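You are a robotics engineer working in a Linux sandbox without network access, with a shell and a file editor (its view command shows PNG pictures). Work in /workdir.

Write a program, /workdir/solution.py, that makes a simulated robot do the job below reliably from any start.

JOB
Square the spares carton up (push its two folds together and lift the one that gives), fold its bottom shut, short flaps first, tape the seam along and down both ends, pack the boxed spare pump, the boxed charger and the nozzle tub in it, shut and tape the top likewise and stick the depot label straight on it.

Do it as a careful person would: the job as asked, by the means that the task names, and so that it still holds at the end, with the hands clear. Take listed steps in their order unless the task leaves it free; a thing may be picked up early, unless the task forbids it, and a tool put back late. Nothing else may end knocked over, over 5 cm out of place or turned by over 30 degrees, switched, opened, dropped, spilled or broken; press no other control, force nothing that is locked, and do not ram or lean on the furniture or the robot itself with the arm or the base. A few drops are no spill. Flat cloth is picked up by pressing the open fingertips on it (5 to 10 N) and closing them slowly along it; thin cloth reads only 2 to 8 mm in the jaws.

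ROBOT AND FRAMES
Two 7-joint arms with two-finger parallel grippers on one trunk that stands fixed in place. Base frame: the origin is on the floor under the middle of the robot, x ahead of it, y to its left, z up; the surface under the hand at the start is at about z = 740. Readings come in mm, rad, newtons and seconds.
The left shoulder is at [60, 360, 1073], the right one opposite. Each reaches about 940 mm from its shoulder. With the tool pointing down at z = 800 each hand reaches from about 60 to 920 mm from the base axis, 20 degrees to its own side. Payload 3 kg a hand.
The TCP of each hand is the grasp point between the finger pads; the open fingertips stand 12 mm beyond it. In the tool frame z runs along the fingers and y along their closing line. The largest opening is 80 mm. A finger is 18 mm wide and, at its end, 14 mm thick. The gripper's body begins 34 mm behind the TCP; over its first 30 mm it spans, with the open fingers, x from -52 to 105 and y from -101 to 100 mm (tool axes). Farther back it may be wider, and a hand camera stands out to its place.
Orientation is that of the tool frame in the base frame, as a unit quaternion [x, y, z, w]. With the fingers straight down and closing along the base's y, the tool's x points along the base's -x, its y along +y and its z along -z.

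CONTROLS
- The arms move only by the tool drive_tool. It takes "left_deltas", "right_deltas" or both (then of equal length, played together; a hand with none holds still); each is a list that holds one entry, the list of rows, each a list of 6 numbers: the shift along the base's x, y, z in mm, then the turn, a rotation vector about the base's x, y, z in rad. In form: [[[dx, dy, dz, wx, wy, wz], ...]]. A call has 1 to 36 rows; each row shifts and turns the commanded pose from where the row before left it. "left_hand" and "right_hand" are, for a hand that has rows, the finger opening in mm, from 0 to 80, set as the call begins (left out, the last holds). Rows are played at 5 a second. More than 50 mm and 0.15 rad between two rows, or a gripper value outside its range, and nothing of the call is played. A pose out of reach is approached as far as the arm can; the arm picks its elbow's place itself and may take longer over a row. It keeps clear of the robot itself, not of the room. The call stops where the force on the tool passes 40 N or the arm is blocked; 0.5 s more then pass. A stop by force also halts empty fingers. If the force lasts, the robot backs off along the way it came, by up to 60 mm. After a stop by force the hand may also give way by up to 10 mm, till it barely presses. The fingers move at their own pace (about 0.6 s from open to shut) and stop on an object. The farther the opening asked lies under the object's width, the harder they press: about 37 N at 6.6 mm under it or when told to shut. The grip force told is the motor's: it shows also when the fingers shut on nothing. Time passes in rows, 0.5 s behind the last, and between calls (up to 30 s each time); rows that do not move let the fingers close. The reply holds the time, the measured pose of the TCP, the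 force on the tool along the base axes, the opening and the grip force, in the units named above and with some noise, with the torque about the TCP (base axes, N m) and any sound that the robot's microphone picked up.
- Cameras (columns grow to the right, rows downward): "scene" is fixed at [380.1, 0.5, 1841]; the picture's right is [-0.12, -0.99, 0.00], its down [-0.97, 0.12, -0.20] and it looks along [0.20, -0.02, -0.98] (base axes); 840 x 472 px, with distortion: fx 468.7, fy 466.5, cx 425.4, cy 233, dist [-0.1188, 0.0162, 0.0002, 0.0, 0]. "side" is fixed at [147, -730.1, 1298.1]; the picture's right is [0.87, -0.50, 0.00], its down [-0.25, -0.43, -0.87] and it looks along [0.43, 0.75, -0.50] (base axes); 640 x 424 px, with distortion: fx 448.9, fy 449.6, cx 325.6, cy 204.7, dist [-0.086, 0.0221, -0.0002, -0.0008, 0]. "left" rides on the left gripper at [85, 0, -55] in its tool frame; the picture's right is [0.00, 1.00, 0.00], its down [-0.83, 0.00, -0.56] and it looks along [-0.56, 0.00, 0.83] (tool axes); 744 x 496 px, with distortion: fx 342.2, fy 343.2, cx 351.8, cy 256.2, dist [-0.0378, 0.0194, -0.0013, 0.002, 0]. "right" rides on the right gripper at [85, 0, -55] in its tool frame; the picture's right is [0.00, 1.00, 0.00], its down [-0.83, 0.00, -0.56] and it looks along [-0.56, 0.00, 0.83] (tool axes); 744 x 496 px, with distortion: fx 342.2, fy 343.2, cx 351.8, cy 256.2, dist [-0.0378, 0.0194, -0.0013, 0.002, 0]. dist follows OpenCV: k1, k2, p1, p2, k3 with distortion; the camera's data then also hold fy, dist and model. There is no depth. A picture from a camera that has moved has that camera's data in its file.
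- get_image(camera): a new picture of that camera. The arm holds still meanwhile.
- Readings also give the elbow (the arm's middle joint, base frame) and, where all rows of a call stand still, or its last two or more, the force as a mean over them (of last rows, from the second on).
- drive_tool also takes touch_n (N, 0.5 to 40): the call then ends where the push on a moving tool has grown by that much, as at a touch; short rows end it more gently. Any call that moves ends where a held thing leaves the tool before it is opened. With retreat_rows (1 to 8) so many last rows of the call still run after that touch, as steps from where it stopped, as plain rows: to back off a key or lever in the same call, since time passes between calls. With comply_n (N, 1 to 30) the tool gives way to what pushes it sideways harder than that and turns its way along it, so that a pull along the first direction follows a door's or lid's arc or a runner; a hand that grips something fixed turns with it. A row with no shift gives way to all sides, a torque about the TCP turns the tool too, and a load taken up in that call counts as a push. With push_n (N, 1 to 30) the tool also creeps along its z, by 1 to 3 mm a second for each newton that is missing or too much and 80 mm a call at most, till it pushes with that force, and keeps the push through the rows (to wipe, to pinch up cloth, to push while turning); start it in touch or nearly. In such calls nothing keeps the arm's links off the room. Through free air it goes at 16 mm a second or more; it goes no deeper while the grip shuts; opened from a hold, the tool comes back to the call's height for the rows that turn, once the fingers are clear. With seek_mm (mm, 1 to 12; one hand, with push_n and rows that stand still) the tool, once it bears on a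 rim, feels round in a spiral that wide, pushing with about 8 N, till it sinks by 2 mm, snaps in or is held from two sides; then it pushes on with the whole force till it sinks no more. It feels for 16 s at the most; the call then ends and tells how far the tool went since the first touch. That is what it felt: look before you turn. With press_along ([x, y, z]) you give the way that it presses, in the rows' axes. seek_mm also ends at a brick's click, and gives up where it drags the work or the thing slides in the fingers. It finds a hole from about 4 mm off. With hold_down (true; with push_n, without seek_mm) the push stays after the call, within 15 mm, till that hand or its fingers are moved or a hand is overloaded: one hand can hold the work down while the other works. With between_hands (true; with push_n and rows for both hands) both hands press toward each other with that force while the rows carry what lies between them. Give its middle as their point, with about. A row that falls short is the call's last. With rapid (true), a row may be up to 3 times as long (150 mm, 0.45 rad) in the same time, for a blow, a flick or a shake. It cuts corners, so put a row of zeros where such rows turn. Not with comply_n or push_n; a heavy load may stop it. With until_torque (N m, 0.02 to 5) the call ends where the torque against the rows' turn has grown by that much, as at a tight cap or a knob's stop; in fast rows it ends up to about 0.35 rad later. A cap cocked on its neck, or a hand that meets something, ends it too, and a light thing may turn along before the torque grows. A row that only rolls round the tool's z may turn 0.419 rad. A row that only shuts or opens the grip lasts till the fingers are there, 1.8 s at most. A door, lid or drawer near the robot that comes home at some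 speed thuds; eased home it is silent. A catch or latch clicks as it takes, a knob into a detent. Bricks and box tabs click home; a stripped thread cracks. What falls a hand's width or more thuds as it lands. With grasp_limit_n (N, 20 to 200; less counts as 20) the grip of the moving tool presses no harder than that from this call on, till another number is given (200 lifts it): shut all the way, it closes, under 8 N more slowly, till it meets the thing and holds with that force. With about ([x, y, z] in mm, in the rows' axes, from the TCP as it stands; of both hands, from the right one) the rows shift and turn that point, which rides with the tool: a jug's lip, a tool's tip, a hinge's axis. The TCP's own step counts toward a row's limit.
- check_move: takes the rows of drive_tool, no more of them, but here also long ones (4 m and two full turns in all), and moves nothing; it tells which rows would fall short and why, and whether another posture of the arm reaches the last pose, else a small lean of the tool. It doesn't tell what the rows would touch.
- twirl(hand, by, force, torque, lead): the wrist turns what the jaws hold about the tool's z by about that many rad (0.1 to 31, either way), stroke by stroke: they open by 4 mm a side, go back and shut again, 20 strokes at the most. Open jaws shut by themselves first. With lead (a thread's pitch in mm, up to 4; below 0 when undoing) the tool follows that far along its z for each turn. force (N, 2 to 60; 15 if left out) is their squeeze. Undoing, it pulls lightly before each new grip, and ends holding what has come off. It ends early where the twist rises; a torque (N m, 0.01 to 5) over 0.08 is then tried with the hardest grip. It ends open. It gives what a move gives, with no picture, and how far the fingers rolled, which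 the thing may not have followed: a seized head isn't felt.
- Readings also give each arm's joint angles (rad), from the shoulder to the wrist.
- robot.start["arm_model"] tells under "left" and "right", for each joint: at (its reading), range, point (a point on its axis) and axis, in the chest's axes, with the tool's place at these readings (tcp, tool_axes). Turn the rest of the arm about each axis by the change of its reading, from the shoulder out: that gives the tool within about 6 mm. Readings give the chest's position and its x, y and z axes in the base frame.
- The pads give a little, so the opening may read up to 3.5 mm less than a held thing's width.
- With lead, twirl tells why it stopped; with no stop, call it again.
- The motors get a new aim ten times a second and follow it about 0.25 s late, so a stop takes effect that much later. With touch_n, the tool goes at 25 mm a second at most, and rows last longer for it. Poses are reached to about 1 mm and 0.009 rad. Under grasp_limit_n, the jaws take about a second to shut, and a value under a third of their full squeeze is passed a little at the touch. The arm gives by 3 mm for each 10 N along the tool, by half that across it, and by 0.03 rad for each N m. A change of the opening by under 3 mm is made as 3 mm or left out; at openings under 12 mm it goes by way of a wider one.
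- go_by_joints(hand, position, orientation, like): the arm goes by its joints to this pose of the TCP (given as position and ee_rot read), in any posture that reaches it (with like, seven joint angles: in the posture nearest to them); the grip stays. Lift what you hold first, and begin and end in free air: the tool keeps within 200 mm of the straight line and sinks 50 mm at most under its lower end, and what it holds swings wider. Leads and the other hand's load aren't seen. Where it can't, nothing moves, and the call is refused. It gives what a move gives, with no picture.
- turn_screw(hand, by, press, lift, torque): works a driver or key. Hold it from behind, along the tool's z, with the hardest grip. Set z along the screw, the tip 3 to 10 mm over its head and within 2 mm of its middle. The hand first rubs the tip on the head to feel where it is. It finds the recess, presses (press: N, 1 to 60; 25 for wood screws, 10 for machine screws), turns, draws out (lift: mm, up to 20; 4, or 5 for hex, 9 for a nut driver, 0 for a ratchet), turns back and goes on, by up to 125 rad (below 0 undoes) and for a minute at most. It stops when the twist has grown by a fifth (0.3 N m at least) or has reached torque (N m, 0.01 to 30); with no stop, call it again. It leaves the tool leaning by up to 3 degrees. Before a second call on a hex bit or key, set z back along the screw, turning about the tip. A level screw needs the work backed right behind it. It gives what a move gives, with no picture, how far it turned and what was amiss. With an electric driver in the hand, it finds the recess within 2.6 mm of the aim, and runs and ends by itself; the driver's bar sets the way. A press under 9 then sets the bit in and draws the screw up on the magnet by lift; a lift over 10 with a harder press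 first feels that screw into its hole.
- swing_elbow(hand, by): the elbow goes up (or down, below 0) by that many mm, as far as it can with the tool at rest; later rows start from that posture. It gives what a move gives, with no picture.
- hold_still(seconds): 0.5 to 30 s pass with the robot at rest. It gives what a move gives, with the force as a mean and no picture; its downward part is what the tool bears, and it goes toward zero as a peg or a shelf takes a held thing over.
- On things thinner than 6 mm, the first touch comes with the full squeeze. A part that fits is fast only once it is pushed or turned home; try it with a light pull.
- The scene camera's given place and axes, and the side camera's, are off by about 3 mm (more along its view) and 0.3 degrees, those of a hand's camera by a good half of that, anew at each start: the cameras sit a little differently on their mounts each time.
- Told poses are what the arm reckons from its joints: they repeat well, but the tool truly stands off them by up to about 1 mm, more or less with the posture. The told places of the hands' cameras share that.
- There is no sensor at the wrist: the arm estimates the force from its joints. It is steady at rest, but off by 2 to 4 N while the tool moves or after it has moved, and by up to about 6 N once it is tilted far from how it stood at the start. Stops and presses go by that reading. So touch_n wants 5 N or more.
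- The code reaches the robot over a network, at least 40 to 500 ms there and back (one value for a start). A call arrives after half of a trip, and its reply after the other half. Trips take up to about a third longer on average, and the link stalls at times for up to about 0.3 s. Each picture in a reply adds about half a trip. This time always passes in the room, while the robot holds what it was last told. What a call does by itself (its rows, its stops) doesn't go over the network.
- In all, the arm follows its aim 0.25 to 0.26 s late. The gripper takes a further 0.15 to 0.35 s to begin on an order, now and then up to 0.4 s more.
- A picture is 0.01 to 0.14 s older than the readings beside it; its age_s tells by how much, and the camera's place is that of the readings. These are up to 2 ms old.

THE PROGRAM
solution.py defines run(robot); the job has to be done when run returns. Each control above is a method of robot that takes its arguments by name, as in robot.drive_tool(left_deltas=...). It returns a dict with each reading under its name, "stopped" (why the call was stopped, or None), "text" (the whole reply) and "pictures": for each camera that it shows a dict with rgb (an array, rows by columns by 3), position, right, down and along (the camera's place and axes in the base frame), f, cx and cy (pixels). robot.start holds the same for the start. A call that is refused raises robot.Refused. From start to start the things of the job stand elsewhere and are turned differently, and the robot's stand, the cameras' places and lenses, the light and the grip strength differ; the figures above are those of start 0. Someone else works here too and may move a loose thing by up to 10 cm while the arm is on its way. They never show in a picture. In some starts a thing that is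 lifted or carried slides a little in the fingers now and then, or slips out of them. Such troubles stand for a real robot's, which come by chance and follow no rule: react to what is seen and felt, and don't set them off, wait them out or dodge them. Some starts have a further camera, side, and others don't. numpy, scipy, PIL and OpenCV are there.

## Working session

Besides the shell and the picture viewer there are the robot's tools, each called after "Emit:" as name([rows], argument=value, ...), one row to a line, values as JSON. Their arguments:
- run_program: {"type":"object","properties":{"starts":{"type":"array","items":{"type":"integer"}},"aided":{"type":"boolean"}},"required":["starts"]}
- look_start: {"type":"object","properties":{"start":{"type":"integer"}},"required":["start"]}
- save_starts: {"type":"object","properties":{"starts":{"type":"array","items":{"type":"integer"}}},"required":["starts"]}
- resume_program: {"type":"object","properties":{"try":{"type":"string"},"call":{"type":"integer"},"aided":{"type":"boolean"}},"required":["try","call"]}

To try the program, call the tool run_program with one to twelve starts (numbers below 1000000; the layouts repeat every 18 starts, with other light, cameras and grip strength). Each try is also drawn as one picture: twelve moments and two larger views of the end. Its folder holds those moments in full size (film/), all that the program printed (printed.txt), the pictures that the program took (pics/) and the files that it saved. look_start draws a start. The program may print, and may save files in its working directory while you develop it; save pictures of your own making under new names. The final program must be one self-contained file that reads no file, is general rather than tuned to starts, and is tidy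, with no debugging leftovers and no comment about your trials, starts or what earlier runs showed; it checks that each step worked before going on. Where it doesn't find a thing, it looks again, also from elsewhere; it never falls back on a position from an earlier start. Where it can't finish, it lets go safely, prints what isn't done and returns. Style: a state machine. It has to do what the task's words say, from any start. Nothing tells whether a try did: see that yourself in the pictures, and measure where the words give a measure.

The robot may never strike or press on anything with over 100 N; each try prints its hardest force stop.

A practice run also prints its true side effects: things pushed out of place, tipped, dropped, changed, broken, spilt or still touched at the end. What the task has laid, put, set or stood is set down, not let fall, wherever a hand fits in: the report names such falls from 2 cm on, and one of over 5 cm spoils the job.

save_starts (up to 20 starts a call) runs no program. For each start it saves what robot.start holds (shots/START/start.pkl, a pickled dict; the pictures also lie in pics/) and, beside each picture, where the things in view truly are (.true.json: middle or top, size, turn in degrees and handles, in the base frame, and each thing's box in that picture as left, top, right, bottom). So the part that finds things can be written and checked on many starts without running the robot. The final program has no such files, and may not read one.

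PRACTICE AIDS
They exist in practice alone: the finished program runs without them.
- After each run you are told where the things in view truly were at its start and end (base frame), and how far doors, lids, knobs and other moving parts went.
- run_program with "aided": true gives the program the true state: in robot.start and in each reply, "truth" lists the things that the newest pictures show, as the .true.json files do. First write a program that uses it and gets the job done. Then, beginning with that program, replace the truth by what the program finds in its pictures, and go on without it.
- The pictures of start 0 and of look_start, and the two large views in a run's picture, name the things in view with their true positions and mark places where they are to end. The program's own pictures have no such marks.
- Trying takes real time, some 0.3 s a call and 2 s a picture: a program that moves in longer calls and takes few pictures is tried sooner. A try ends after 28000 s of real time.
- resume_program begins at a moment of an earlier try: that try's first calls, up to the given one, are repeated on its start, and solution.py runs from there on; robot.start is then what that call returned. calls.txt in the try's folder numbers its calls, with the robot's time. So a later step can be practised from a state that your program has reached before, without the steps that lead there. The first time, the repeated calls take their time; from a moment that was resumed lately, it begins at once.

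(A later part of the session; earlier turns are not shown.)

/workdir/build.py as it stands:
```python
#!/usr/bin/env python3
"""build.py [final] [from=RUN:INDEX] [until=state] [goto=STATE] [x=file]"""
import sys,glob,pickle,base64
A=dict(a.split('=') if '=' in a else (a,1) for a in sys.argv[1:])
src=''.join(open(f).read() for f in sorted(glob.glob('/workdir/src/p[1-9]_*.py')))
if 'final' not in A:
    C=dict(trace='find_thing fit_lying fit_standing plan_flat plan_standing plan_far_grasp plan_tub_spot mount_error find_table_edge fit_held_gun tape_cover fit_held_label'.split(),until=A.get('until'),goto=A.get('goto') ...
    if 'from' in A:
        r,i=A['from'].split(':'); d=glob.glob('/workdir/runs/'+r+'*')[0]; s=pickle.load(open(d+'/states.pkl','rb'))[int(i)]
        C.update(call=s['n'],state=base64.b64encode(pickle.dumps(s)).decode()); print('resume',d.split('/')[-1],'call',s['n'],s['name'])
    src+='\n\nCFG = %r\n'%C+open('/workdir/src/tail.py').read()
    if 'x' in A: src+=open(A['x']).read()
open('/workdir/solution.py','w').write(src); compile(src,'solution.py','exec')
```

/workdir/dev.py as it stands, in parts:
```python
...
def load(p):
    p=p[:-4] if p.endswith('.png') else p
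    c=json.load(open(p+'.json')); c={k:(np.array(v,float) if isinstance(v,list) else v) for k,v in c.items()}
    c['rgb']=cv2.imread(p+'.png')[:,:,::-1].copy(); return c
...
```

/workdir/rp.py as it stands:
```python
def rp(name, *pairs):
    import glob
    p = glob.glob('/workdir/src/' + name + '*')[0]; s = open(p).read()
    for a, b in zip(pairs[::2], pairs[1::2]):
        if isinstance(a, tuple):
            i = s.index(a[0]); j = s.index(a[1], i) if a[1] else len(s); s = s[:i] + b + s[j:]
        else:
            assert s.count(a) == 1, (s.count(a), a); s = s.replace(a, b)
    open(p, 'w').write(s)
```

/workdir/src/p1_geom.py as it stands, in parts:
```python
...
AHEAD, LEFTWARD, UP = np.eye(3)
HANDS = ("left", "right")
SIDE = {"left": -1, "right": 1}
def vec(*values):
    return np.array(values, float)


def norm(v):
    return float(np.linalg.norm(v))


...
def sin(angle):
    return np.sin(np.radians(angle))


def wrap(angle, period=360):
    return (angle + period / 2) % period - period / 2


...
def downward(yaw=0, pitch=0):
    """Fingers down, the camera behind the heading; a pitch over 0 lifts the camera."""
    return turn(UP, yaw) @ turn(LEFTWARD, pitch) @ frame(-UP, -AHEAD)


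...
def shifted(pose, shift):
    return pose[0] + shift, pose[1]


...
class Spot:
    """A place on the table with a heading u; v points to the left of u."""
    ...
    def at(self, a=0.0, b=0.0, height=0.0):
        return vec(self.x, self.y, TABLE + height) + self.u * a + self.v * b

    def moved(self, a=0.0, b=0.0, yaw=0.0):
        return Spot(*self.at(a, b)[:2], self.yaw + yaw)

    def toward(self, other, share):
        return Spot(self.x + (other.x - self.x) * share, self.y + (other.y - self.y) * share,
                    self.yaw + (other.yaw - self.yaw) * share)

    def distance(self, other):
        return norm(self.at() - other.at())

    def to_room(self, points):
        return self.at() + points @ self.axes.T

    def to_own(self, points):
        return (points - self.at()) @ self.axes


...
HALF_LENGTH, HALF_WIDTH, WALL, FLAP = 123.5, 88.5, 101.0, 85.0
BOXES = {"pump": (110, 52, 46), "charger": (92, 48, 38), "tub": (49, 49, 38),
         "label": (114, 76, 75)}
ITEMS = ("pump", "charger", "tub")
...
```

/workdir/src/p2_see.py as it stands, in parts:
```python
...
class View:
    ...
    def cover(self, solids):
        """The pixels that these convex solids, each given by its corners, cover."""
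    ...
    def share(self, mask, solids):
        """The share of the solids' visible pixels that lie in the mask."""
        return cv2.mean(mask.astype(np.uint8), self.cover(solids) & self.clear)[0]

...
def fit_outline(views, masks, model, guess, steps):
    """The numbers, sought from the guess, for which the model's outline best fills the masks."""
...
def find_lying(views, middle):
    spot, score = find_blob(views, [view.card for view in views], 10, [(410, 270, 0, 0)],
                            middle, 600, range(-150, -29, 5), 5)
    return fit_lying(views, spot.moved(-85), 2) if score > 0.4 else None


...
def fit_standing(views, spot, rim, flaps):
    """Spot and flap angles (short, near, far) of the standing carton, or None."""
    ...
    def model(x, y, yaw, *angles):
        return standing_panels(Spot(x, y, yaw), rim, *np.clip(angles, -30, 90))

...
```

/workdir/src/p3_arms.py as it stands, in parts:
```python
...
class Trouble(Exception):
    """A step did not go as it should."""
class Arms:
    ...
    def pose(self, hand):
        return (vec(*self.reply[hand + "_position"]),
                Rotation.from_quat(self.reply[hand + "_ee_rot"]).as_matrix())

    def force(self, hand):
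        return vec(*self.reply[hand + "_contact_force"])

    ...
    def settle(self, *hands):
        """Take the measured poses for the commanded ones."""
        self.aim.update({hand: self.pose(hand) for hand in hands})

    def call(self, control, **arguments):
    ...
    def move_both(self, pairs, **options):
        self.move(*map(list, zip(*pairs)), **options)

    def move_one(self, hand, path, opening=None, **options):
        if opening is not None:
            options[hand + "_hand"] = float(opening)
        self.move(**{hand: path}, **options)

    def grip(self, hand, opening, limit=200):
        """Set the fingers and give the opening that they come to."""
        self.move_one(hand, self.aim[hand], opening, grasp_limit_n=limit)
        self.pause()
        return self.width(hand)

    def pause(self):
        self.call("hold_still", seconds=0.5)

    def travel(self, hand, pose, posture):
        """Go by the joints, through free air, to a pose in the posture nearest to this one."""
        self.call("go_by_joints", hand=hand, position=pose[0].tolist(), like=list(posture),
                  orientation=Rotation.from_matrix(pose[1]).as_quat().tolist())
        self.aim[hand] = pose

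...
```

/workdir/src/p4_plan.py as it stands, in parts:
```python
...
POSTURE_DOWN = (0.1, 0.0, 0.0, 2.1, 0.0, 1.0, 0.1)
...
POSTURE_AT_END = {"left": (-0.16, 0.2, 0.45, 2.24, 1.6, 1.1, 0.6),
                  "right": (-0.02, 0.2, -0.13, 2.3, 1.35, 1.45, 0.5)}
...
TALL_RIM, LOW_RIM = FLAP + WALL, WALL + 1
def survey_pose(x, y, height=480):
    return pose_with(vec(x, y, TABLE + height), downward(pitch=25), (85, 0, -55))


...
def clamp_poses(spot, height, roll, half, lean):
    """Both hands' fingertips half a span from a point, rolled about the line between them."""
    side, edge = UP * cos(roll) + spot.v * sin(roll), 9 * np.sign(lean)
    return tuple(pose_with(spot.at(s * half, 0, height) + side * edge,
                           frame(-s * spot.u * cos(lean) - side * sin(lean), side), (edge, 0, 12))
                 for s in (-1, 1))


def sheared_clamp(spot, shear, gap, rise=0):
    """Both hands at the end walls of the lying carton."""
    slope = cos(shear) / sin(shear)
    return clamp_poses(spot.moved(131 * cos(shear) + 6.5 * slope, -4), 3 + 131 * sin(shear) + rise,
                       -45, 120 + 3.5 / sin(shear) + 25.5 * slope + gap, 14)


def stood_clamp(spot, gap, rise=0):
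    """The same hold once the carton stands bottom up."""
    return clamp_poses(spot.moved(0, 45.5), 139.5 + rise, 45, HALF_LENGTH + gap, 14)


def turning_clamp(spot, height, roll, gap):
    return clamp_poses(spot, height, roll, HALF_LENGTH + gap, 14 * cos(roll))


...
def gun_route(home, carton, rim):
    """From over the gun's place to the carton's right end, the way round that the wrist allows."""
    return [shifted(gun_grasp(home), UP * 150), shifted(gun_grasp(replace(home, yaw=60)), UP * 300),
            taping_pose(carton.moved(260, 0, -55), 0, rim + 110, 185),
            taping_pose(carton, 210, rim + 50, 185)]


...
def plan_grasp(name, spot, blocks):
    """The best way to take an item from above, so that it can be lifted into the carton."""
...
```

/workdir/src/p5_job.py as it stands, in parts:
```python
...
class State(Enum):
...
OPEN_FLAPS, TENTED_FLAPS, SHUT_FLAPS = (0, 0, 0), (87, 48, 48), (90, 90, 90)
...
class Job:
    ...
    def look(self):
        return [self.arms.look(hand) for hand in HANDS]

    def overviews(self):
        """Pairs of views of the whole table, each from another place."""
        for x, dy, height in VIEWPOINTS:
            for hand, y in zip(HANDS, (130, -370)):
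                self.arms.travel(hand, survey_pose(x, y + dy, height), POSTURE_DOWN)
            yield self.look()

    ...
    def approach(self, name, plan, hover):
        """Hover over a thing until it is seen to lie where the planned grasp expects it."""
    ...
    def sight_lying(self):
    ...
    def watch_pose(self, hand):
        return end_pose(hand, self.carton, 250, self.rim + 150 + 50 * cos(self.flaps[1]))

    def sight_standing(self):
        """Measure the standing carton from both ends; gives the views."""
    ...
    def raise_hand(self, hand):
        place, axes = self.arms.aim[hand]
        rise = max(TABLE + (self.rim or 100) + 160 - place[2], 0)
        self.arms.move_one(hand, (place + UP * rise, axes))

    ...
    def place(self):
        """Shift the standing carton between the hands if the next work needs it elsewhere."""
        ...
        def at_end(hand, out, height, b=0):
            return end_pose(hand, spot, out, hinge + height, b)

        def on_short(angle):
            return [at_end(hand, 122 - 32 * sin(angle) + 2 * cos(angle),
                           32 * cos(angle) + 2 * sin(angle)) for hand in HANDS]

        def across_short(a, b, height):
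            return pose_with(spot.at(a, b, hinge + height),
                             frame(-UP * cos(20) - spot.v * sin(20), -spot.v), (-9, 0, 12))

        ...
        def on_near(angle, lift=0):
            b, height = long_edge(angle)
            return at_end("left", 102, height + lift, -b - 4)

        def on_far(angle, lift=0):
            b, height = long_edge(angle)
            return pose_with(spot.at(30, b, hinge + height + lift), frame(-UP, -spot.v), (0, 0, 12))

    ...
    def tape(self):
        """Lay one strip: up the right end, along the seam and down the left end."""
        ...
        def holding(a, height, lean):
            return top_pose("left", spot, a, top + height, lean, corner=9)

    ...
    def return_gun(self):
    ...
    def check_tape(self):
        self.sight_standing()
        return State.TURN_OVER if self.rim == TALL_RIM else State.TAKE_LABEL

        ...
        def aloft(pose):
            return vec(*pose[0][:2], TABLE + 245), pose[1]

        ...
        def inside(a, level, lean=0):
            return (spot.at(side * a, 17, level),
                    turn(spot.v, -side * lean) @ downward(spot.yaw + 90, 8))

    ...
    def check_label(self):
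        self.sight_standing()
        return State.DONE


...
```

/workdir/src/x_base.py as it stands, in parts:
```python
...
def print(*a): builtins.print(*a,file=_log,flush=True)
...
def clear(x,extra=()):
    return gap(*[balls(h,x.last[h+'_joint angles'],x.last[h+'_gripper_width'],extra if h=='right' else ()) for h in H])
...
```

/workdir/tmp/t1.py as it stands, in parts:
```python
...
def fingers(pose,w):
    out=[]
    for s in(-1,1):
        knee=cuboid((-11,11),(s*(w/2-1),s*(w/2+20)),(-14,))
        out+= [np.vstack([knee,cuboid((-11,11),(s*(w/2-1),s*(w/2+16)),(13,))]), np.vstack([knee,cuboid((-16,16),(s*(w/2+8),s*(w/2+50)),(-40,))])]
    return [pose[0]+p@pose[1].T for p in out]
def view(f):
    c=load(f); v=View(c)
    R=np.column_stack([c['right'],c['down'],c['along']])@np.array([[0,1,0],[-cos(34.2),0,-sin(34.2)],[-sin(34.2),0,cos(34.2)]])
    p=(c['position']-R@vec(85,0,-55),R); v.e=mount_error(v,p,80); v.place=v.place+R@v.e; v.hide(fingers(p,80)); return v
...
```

View /workdir/tmp/a.png

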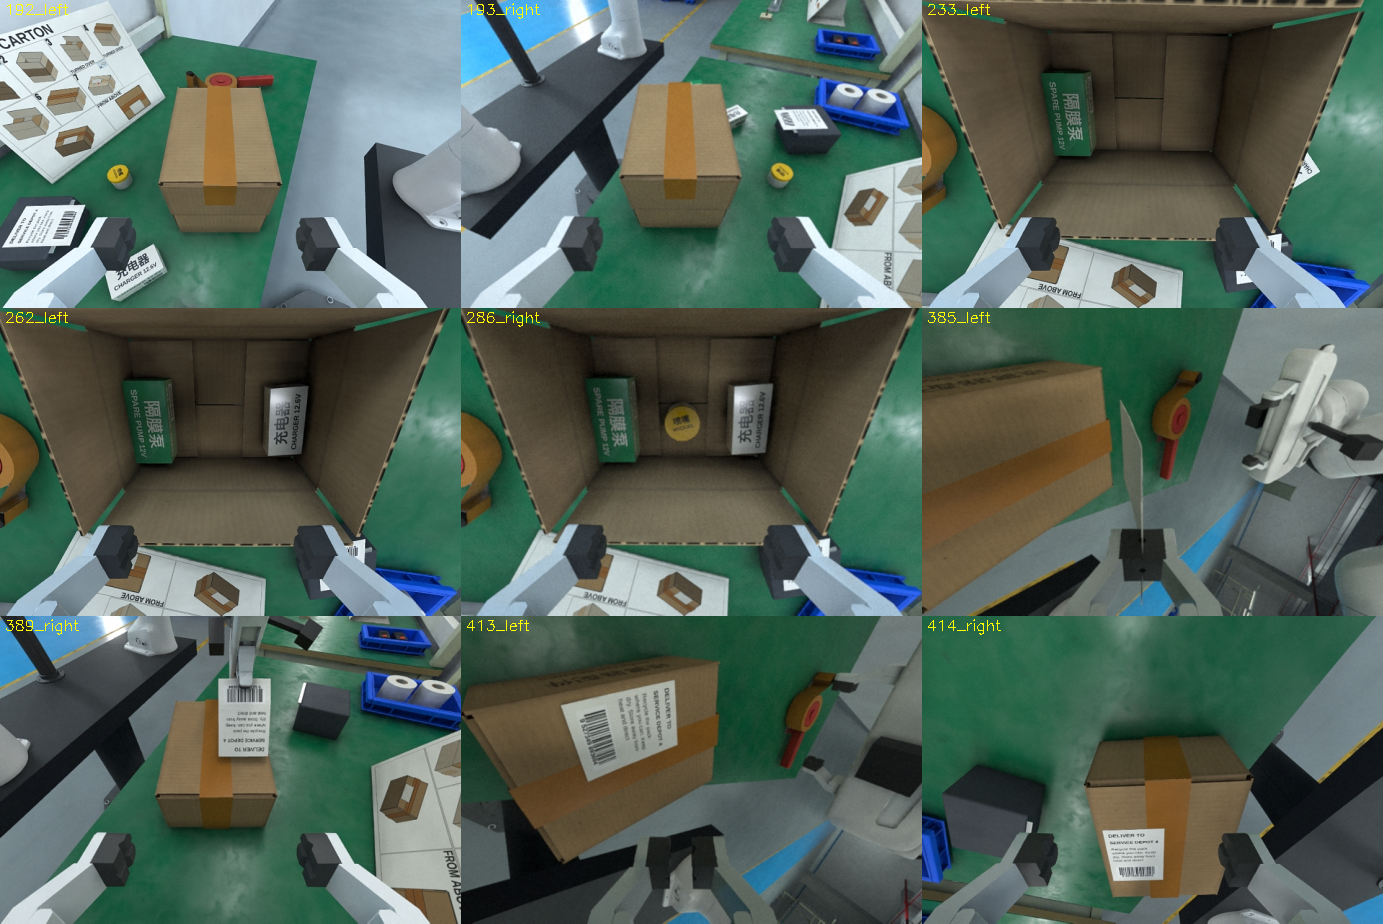

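```bash
cd /workdir && cp -r src tmp/src_bak_066 && python3 - <<'E'
from rp import rp
rp('p1','from dataclasses import','from collections import Counter\nfrom contextlib import contextmanager, suppress\nfrom dataclasses import',
'''def cuboid(''','''def way_between(start, end):
    """Shift and rotation vector from one pose to another."""
    return np.r_[end[0] - start[0], Rotation.from_matrix(end[1] @ start[1].T).as_rotvec()]


def cuboid(''')
rp('p3','''class Arms:''','''class Dropped(Trouble):
    """A thing slipped out of the fingers."""


class Arms:''',
'''        self.aim = {}
''','''        self.held = {}
        self.trail = []
        self.aim = {}
''',
('''        if self.reply["stopped"]:''','    def move_both'),'''        stop = self.reply["stopped"]
        if stop:
            self.settle(*HANDS)
        for hand, width in list(self.held.items()):
            if self.width(hand) < width / 2 or "left the tool" in str(stop):
                del self.held[hand]
                raise Dropped(f"the {hand} hand lost what it held")
        if stop:
            raise Trouble(stop)

    def move(self, left=None, right=None, step=35, swing=0.08, **options):
        """Take the hands together to a pose, or through lists of poses."""
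        paths = {hand: path if isinstance(path, list) else [path]
                 for hand, path in zip(HANDS, (left, right)) if path is not None}
        rows = {hand: [] for hand in paths}
        for index in range(max(map(len, paths.values()))):
            legs = {hand: way_between(self.aim[hand], path[min(index, len(path) - 1)])
                    for hand, path in paths.items()}
            count = 1 + int(max(max(norm(leg[:3]) / step, norm(leg[3:]) / swing)
                                for leg in legs.values()))
            for _ in range(count):
                for hand, leg in legs.items():
                    row, (place, axes) = leg / count, self.aim[hand]
                    rows[hand].append(row.tolist())
                    self.aim[hand] = place + row[:3], Rotation.from_rotvec(row[3:]).as_matrix() @ axes
                self.trail.append(dict(self.aim))
        for first in range(0, max(map(len, rows.values())), 36):
            self.call("drive_tool", **options,
                      **{hand + "_deltas": [rows[hand][first:first + 36]] for hand in paths})
        for hand in paths:
            miss = way_between(self.pose(hand), self.aim[hand])
            if norm(miss[:3]) > 7 + 0.6 * norm(self.force(hand)) or norm(miss[3:]) > 0.17:
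                self.settle(hand)
                raise Trouble(f"the {hand} hand fell short by {norm(miss[:3]):.0f} mm")

    @contextmanager
    def carrying(self):
        """After a trouble in this block, what is still held goes back the way it came."""
        self.trail = [dict(self.aim)]
        try:
            yield
        except Dropped:
            raise
        except Trouble:
            reached = np.argmin([sum(norm(way_between(aims[hand], self.pose(hand))
                                          * (1, 1, 1, 100, 100, 100)) for hand in HANDS)
                                 for aims in self.trail])
            self.move_both([(aims["left"], aims["right"]) for aims in self.trail[reached::-1]],
                           step=45, swing=0.12)
            raise

''',
'''        self.move_one(hand, self.aim[hand], opening, grasp_limit_n=limit)
        self.pause()
        return self.width(hand)
''','''        self.held.pop(hand, None)
        self.move_one(hand, self.aim[hand], opening, grasp_limit_n=limit)
        self.pause()
        return self.width(hand)

    def take(self, hand, name, width, limit=200):
        """Shut the fingers on a thing of this width."""
        if abs(self.grip(hand, 0, limit) - width) > 5:
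            raise Trouble(f"the fingers missed the {name}")
        self.held[hand] = width

    def meets(self, hand, pose, force):
        """Go slowly toward a pose; tells whether the hand met something on the way."""
        try:
            self.move_one(hand, pose, step=5, touch_n=force)
        except Dropped:
            raise
        except Trouble:
            return True
        return False
''')
rp('p2','span + 160, range(-90, 91, 5), 3)','span + 160, range(-120, 240, 5), 3)',
'''def find_printed(view, name, middle, span):''','''def find_printed(view, name, middle, span, height):''',
'''    length, width, height = BOXES[name]
    light''','''    length, width, _ = BOXES[name]
    light''',
'''def find_thing(name, views, middle, span):''','''def find_thing(name, views, middle, span, height=None):''',
'find_printed(view, name, middle, span)\n','find_printed(view, name, middle, span, height or BOXES[name][2])\n',
'''    return Spot(*numbers[:3]), np.clip(numbers[3:], -30, 90)
''','''    return Spot(*numbers[:3]), np.clip(numbers[3:], -30, 90)


def tape_cover(views, spot, rim):
    """How much deeper than the card's the seam's colour is, stretch by stretch, ends included."""
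    def stretches(bs):
        return ([cuboid((-HALF_LENGTH,), bs, (rim - 26, rim - 8))]
                + [cuboid((a, a + 46), bs, (rim + 2,)) for a in range(-115, 115, 46)]
                + [cuboid((HALF_LENGTH,), bs, (rim - 26, rim - 8))])

    def tones(view, bs):
        return vec(*[cv2.mean(view.log[:, :, 0] - view.log[:, :, 2],
                              view.cover([spot.to_room(part)]))[0] for part in stretches(bs)])

    left, right = (tones(view, (-10, 10)) - tones(view, (-70, -45)) for view in views)
    left[-1] = right[0] = 0
    return np.maximum(left, right)


def share_inside(view, name, spot):
    """How much of an item's colour shows in the open carton, as a share of its top."""
    length, width, height = BOXES[name]
    mask = {"pump": view.green, "charger": view.grey, "tub": view.yellow}[name]
    floor = spot.to_room(cuboid((-118, 118), (-83, 83), (height + 7,)))
    return view.share(mask, [floor]) * 236 * 166 / (length * width)
''')
rp('p5','''    DONE = auto()
''','''    RECOVER = auto()
    GIVE_UP = auto()
    DONE = auto()
''',
'''        self.gun_home = None
        self.to_pack = ["pump", "charger", "tub"]
''','''        self.gun_home = None
        self.strip_laid = False
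        self.to_do = list(STEPS)
        self.setbacks = Counter()

    def finish(self):
        """Tick off the step at hand."""
        del self.to_do[0]
        self.setbacks.clear()

    def after_trouble(self, state, trouble):
        print(f"Trouble in {state.name}: {trouble}")
        self.setbacks[state] += 1
        return State.RECOVER if self.setbacks[state] < ATTEMPTS else State.GIVE_UP
''',
'''OPEN_FLAPS, TENTED''','''STEPS = (("square the carton up", State.SQUARE_UP), ("fold the bottom", State.FOLD),
         ("tape the bottom", State.TAKE_GUN), ("turn the carton over", State.TURN_OVER),
         *((f"pack the {name}", State.PACK) for name in ITEMS),
         ("fold the top", State.FOLD), ("tape the top", State.TAKE_GUN),
         ("stick the label on", State.TAKE_LABEL))
ATTEMPTS = 4
OPEN_FLAPS, TENTED''',
('''        for hand in HANDS:
            self.arms.travel(hand, self.watch_pose''','    def raise_hand'),'''        for _ in range(3):
            for hand in HANDS:
                self.arms.travel(hand, self.watch_pose(hand), POSTURE_AT_END[hand])
            self.arms.move(**self.arms.aim, left_hand=80, right_hand=80)
            views, expected = self.look(), self.carton
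            found = fit_standing(views, expected, self.rim, self.flaps)
            if found and found[0].distance(expected) < 25:
                self.carton, self.flaps = found
                return views
            found = found or first(fit_standing(views, expected, self.rim, self.flaps)
                                   for views in self.overviews())
            if found is None:
                break
            self.carton, self.flaps = found
        raise Trouble("the standing carton is not in sight")

    def check_unmoved(self, hand):
        found = fit_standing([self.arms.look(hand)], self.carton, self.rim, self.flaps)
        if found is None or found[0].distance(self.carton) > 12:
            raise Trouble("the carton has moved")

''',
'''            found = next(filter(None, (find_lying(views, self.carton)
                                       for views in self.overviews())), None)
''','''            found = first(find_lying(views, self.carton) for views in self.overviews())
''',
'''class Job:''','''def first(findings):
    return next(filter(None, findings), None)


class Job:''',
'''    # ---- making room
''','''    def park(self, hand):
        self.arms.travel(hand, survey_pose(440, -450 * SIDE[hand]), POSTURE_DOWN)

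    # ---- after a trouble

    def clear_hands(self):
        """Let go of all but the gun, and take the hands off the carton and up."""
        arms, spot = self.arms, self.carton or Spot(600, -100, -90)
        for hand in HANDS:
            with suppress(Trouble):
                if arms.width(hand) > 15 and not self.holds_gun(hand):
                    arms.grip(hand, min(arms.width(hand) + 20, 80))
        poses = {hand: arms.pose(hand) for hand in HANDS}
        with suppress(Trouble):
            arms.move(*[shifted(pose, spot.u * 30 * np.sign(spot.to_own(pose[0])[0])
                                * (pose[1][2, 2] > -0.6)) for pose in poses.values()], step=8)
        for hand in HANDS:
            with suppress(Trouble):
                self.raise_hand(hand, 240 if self.holds_gun("right") else 160)
            with suppress(Trouble):
                inward = max(220 - SIDE[hand] * spot.to_own(arms.aim[hand][0])[0], 0)
                if hand == "left" and self.holds_gun("right"):
                    arms.move(left=shifted(arms.aim[hand], -spot.u * (inward + 250) * (inward > 0)))

    def holds_gun(self, hand):
        return self.arms.held.get(hand) == GUN_WIDTH

    def recover(self):
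        self.clear_hands()
        if self.holds_gun("right"):
            return State.RETURN_GUN
        for hand in HANDS:
            self.park(hand)
        self.arms.move(**self.arms.aim, left_hand=80, right_hand=80)
        if self.rim is None:
            return State.ARRANGE if "board" in self.things else State.SURVEY
        self.sight_standing()
        return State.PLACE

    def give_up(self):
        self.clear_hands()
        if self.holds_gun("right"):
            with suppress(Trouble):
                self.return_gun()
        for hand in HANDS:
            with suppress(Trouble):
                self.park(hand)
        print("Not done: " + ", ".join(words for words, _ in self.to_do))
        return State.DONE

    # ---- making room
''',
'''        self.sight_lying()
        path = plan_flat''','''        self.sight_lying()
        if self.shear > 8:
            return State.SQUARE_UP
        path = plan_flat''',
'''                other = HANDS[grasp.hand == "left"]
                arms.travel(other, survey_pose(450, -430 * SIDE[other]), POSTURE_DOWN)
''','''                self.park(HANDS[grasp.hand == "left"])
''',
'''            arms.travel(hand, survey_pose(450, -430 * SIDE[hand]), POSTURE_DOWN)
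        return State.SQUARE_UP if early else State.PACK''','''            self.park(hand)
        return State.SQUARE_UP if early else State.PACK''',
('''        arms.move(*sheared_clamp(spot, 90, -6, 72), step=15)''','        self.carton, self.rim = goal, TALL_RIM'),'''        start, end = spot.moved(0, -4), goal.moved(0, 45.5)
        with arms.carrying():
            arms.move(*sheared_clamp(spot, 90, -6, 72), step=15)
            arms.move_both([clamp_poses(start.toward(end, k), 208, 90 * k - 45, HALF_LENGTH - 6, 14)
                            for k in np.linspace(0, 1, 25)])
            arms.move(*stood_clamp(goal, -6), step=10)
''',
'''        self.carton, self.rim = goal, TALL_RIM
''','''        self.carton, self.rim = goal, TALL_RIM
        self.finish()
''',
'''        self.sight_standing()
        return State.FOLD

    def check_squeeze''','''        self.sight_standing()
        return State.PLACE

    def check_squeeze''',
'''            self.sight_standing()
        return State.FOLD
''','''            self.sight_standing()
        return self.to_do[0][1]
''',
('''        arms.move(*[at_end(hand, 150, 32) for hand in HANDS]''','''        arms.move(right=[on_far(angle) for angle in range(0, 46'''),'''        all_open = max(self.flaps[1:]) < 25
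        if all_open:
            arms.move(*[at_end(hand, 150, 32) for hand in HANDS], left_hand=60, right_hand=60)
            arms.move_both([on_short(angle) for angle in range(0, 106, 15)], step=5)
            arms.move(right=[at_end("right", 110, 35), at_end("right", 170, 120),
                             across_short(30, 5, 130)], right_hand=80)
            arms.move(right=across_short(20, 5, 60), step=15)
            arms.move(right=[across_short(8, 7, 35), across_short(0, 18, 2)], step=8)
        off_short = [at_end("left", 110, 15), at_end("left", 150, 40)] * all_open
        arms.move(left=off_short + [at_end("left", 150, 105, -90), on_near(0, 14)],
                  left_hand=0, step=20)
        arms.move(left=[on_near(angle) for angle in range(0, 91, 9)], step=7)
        arms.move(right=[across_short(0, 15, 20)] * all_open
                  + [across_short(30, 10, 115), on_far(0, 18)], step=20)
''',
'''        all_open = max(self.flaps[1:]) < 25''','''        all_open = bool(max(self.flaps[1:]) < 25)''',
'''            raise Trouble("a long flap is still open")
        return State.TAKE_GUN''','''            raise Trouble("a long flap is still open")
        self.finish()
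        return State.PLACE''',
('''        if not 18 < arms.grip("right", 0) < 26:''','    def tape('),'''        arms.take("right", "gun", GUN_WIDTH)
        arms.move(right=shifted(pose, UP * 20), step=5)
        route = gun_route(self.gun_home, self.carton, self.rim)[1:]
        astray = self.things["gun"].distance(self.gun_home) > 60
        arms.move(right=[shifted(pose, UP * (300 if astray else 150))] + route, step=20)
        return State.RETURN_GUN if self.strip_laid else State.TAPE

''',
'''        arms.travel("left", holding(-190, 170, 11)''','''        arms.look("right")
        self.check_unmoved("left")
        arms.travel("left", holding(-190, 170, 11)''',
'''        self.flaps = SHUT_FLAPS
''','''        self.flaps, self.strip_laid = SHUT_FLAPS, True
''',
('''    def check_tape(self):''','    # ---- packing'),'''    def check_tape(self):
        views = self.sight_standing()
        laid, self.strip_laid = self.strip_laid, False
        if min(self.flaps[1:]) > 70 and tape_cover(views, self.carton, self.rim).min() > 0.15:
            self.finish()
        elif laid:
            raise Trouble("the strip does not run along the seam and down both ends")
        return State.PLACE

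''',
('''        arms.move(*turning_clamp(spot, 185, -180, -7.5), step=15)''','        arms.move(*turning_clamp(goal, 77, 0, 8)'),'''        with arms.carrying():
            arms.move(*turning_clamp(spot, 185, -180, -7.5), step=15)
            arms.move_both([turning_clamp(spot.toward(goal, k), 185, 180 * k - 180, -7.5)
                            for k in np.linspace(0, 1, 49)])
            arms.move(*turning_clamp(goal, 77, 0, -7.5), step=10)
        self.carton, self.rim, self.flaps = goal, LOW_RIM, OPEN_FLAPS
        self.finish()
''',
'''        self.sight_standing()
        return State.PACK

''','''        self.sight_standing()
        return State.PLACE

''',
'''self.arms, self.carton, self.to_pack[0]''','''self.arms, self.carton, first(n for n in ITEMS if n in self.things)''',
'''            other = HANDS[grasp.hand == "left"]
            arms.travel(other, survey_pose(430, -480 * SIDE[other]), POSTURE_DOWN)
''','''            self.park(HANDS[grasp.hand == "left"])
''',
('''        grasp = self.approach(name, lambda item''','        arms.grip(hand, width + 14)'),'''        if name == "tub" and plan_grasp(name, self.things[name], blocks).gap < 0:
            return State.FETCH_TUB
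        grasp = self.approach(name, lambda item: plan_grasp(name, item, blocks), hover)
        hand = grasp.hand
        arms.move_one(hand, [shifted(grasp.pose, UP * 50), grasp.pose], step=15)
        arms.take(hand, name, width, limit=20)
        start, end = Spot(*grasp.pose[0][:2], grasp.yaw), spot.moved(0, 17, 90)
        carry = [start.toward(end, k) for k in np.linspace(0, 1, 7)[1:]]
        floor = height - 1.5 + width / 2 * sin(tip)
        with arms.carrying():
            arms.move_one(hand, aloft(grasp.pose), step=20)
            arms.move_one(hand, [(place.at(height=255), downward(place.yaw, 8)) for place in carry])
            self.check_unmoved(HANDS[hand == "left"])
            arms.move_one(hand, inside(0, floor + 25), step=15)
            arms.move_one(hand, inside(offset, floor + 12, tip), step=6, swing=0.05)
            arms.move_one(hand, inside(offset, floor + 1, tip), step=3)
''',
('''        arms.look(hand)
        del self.things''','    # ---- labelling'),'''        if share_inside(arms.look(hand), name, spot) < 0.35:
            raise Trouble(f"the {name} is not seen in the carton")
        del self.things[name]
        self.finish()
        self.sight_standing()
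        return State.PLACE

''',
('''    def check_label(self):''',''),'''    def check_label(self):
        views = self.sight_standing()
        label = find_thing("label", views, self.carton, 40, self.rim + 3)
        if label is None or abs(wrap(label.yaw - self.carton.yaw, 180)) > 8:
            print("The label is not seen straight on the carton")
            return State.GIVE_UP
        self.finish()
        return State.DONE


def run(robot):
    job, state = Job(robot), State.SURVEY
    while state is not State.DONE:
        try:
            state = getattr(job, state.name.lower())()
        except Trouble as trouble:
            state = job.after_trouble(state, trouble)
''')
rp('p1','GUN_LEVEL = 29.0','GUN_LEVEL, GUN_WIDTH = 29.0, 22.0')
E
sed -i 's/tape_cover fit_held_label/tape_cover share_inside/' build.py
cat > tmp/c1.py <<'E'
import sys; sys.path.insert(0,'/workdir'); sys.path.insert(0,'/workdir/tmp')
from t1 import *
import pickle
P='runs/061_start37/pics/'; Q='runs/059_start32/pics/'
S=pickle.load(open('runs/061_start37/states.pkl','rb')); C=lambda i:Spot(*S[i]['job']['carton'][1:])
np.set_printoptions(precision=2,suppress=True)
vs=[view(P+'192_left.png'),view(P+'193_right.png')]
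print(tape_cover(vs,C(10),186)); print(C(10),[fit_standing([v],C(10),186,(90,90,90)) for v in vs])
for f in('233_left','262_left','286_right'): print([round(share_inside(view(P+f+'.png'),n,C(12)),2) for n in ITEMS])
vs=[view(P+'123_left.png'),view(P+'124_right.png')];print(C(6),[fit_standing([v],C(6),186,S[6]['job']['flaps']) for v in vs], tape_cover(vs,C(6),186))
for d in ((70,70,0),(-70,70,20),(0,-100,-20),(100,0,10)): print(fit_standing(vs,C(6).moved(*d),186,S[6]['job']['flaps']))
S=pickle.load(open('runs/059_start32/states.pkl','rb'))
vs=[view(Q+'368_left.png'),view(Q+'369_right.png')]; print(tape_cover(vs,C(4),102))
E
python3 tmp/c1.py
```

```text
[0.79 0.73 0.71 0.7  0.66 0.66 0.83]
Spot(x=532.4506554828972, y=-203.6800027258974, yaw=-67.04573887683746) [(Spot(x=533.2847481862453, y=-206.74221974649754, yaw=-67.12555241823114), array([90.  , 90.  , 68.35])), (Spot(x=529.4665096949768, y=-194.76158462236336, yaw=-67.59228348568854), array([88.42, 90.  , 90.  ]))]
[0.9, 0.18, 0.0]
[0.89, 1.19, 0.0]
[0.85, 1.24, 0.32]
Spot(x=533.6169570860974, y=-203.31758979450166, yaw=-67.82037269778709) [(Spot(x=533.9911962627907, y=-206.15711343878633, yaw=-67.01313612333882), array([78.85, 52.61, 44.78])), (Spot(x=529.9749402992159, y=-194.41475977933098, yaw=-67.31763462832595), array([78.65, 54.87, 44.99]))] [0.01 0.08 0.13 0.35 0.16 0.09 0.01]
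(Spot(x=533.4629504132324, y=-203.05107349914, yaw=-67.43556811714947), array([78.53, 52.23, 44.75]))
(Spot(x=533.0958855884389, y=-203.66028084695108, yaw=-67.90360490742819), array([79.61, 52.14, 44.38]))
(Spot(x=531.4977918682271, y=-198.7206723608178, yaw=-132.35720139927923), array([77.73, 90.  , 37.73]))
(Spot(x=533.3405080221174, y=-203.62316111626077, yaw=-67.82843385752557), array([78.6 , 51.86, 44.68]))
[0.82 0.72 0.68 0.66 0.7  0.72 0.86]
```

```bash
cd /workdir && python3 - <<'E'
from rp import rp
rp('p2','''    x, y, yaw = fit_outline(views, masks, lambda *place: model(*place, *flaps),
                            (spot.x, spot.y, spot.yaw), (10, 10, 3))
''','''    x, y = fit_outline(views, masks, lambda *place: model(*place, spot.yaw, *flaps),
                       (spot.x, spot.y), (10, 10))
    x, y, yaw = fit_outline(views, masks, lambda *place: model(*place, *flaps),
                            (x, y, spot.yaw), (5, 5, 3))
''')
rp('p5','.min() > 0.15:','.min() > 0.3:','spot) < 0.35:','spot) < (0.1 if name == "tub" else 0.45):')
E
python3 tmp/c1.py | tail -4; ./build.py
```

```text
(Spot(x=533.3051580379715, y=-203.58020650031878, yaw=-67.86409588804045), array([79.95, 52.09, 44.7 ]))
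(Spot(x=532.7389798372253, y=-202.37359906942, yaw=-67.83957057460854), array([78.19, 52.36, 44.73]))
(Spot(x=533.2914891644668, y=-203.63047162905656, yaw=-67.84932333865815), array([77.83, 52.41, 44.65]))
[0.82 0.72 0.68 0.66 0.7  0.72 0.86]
```

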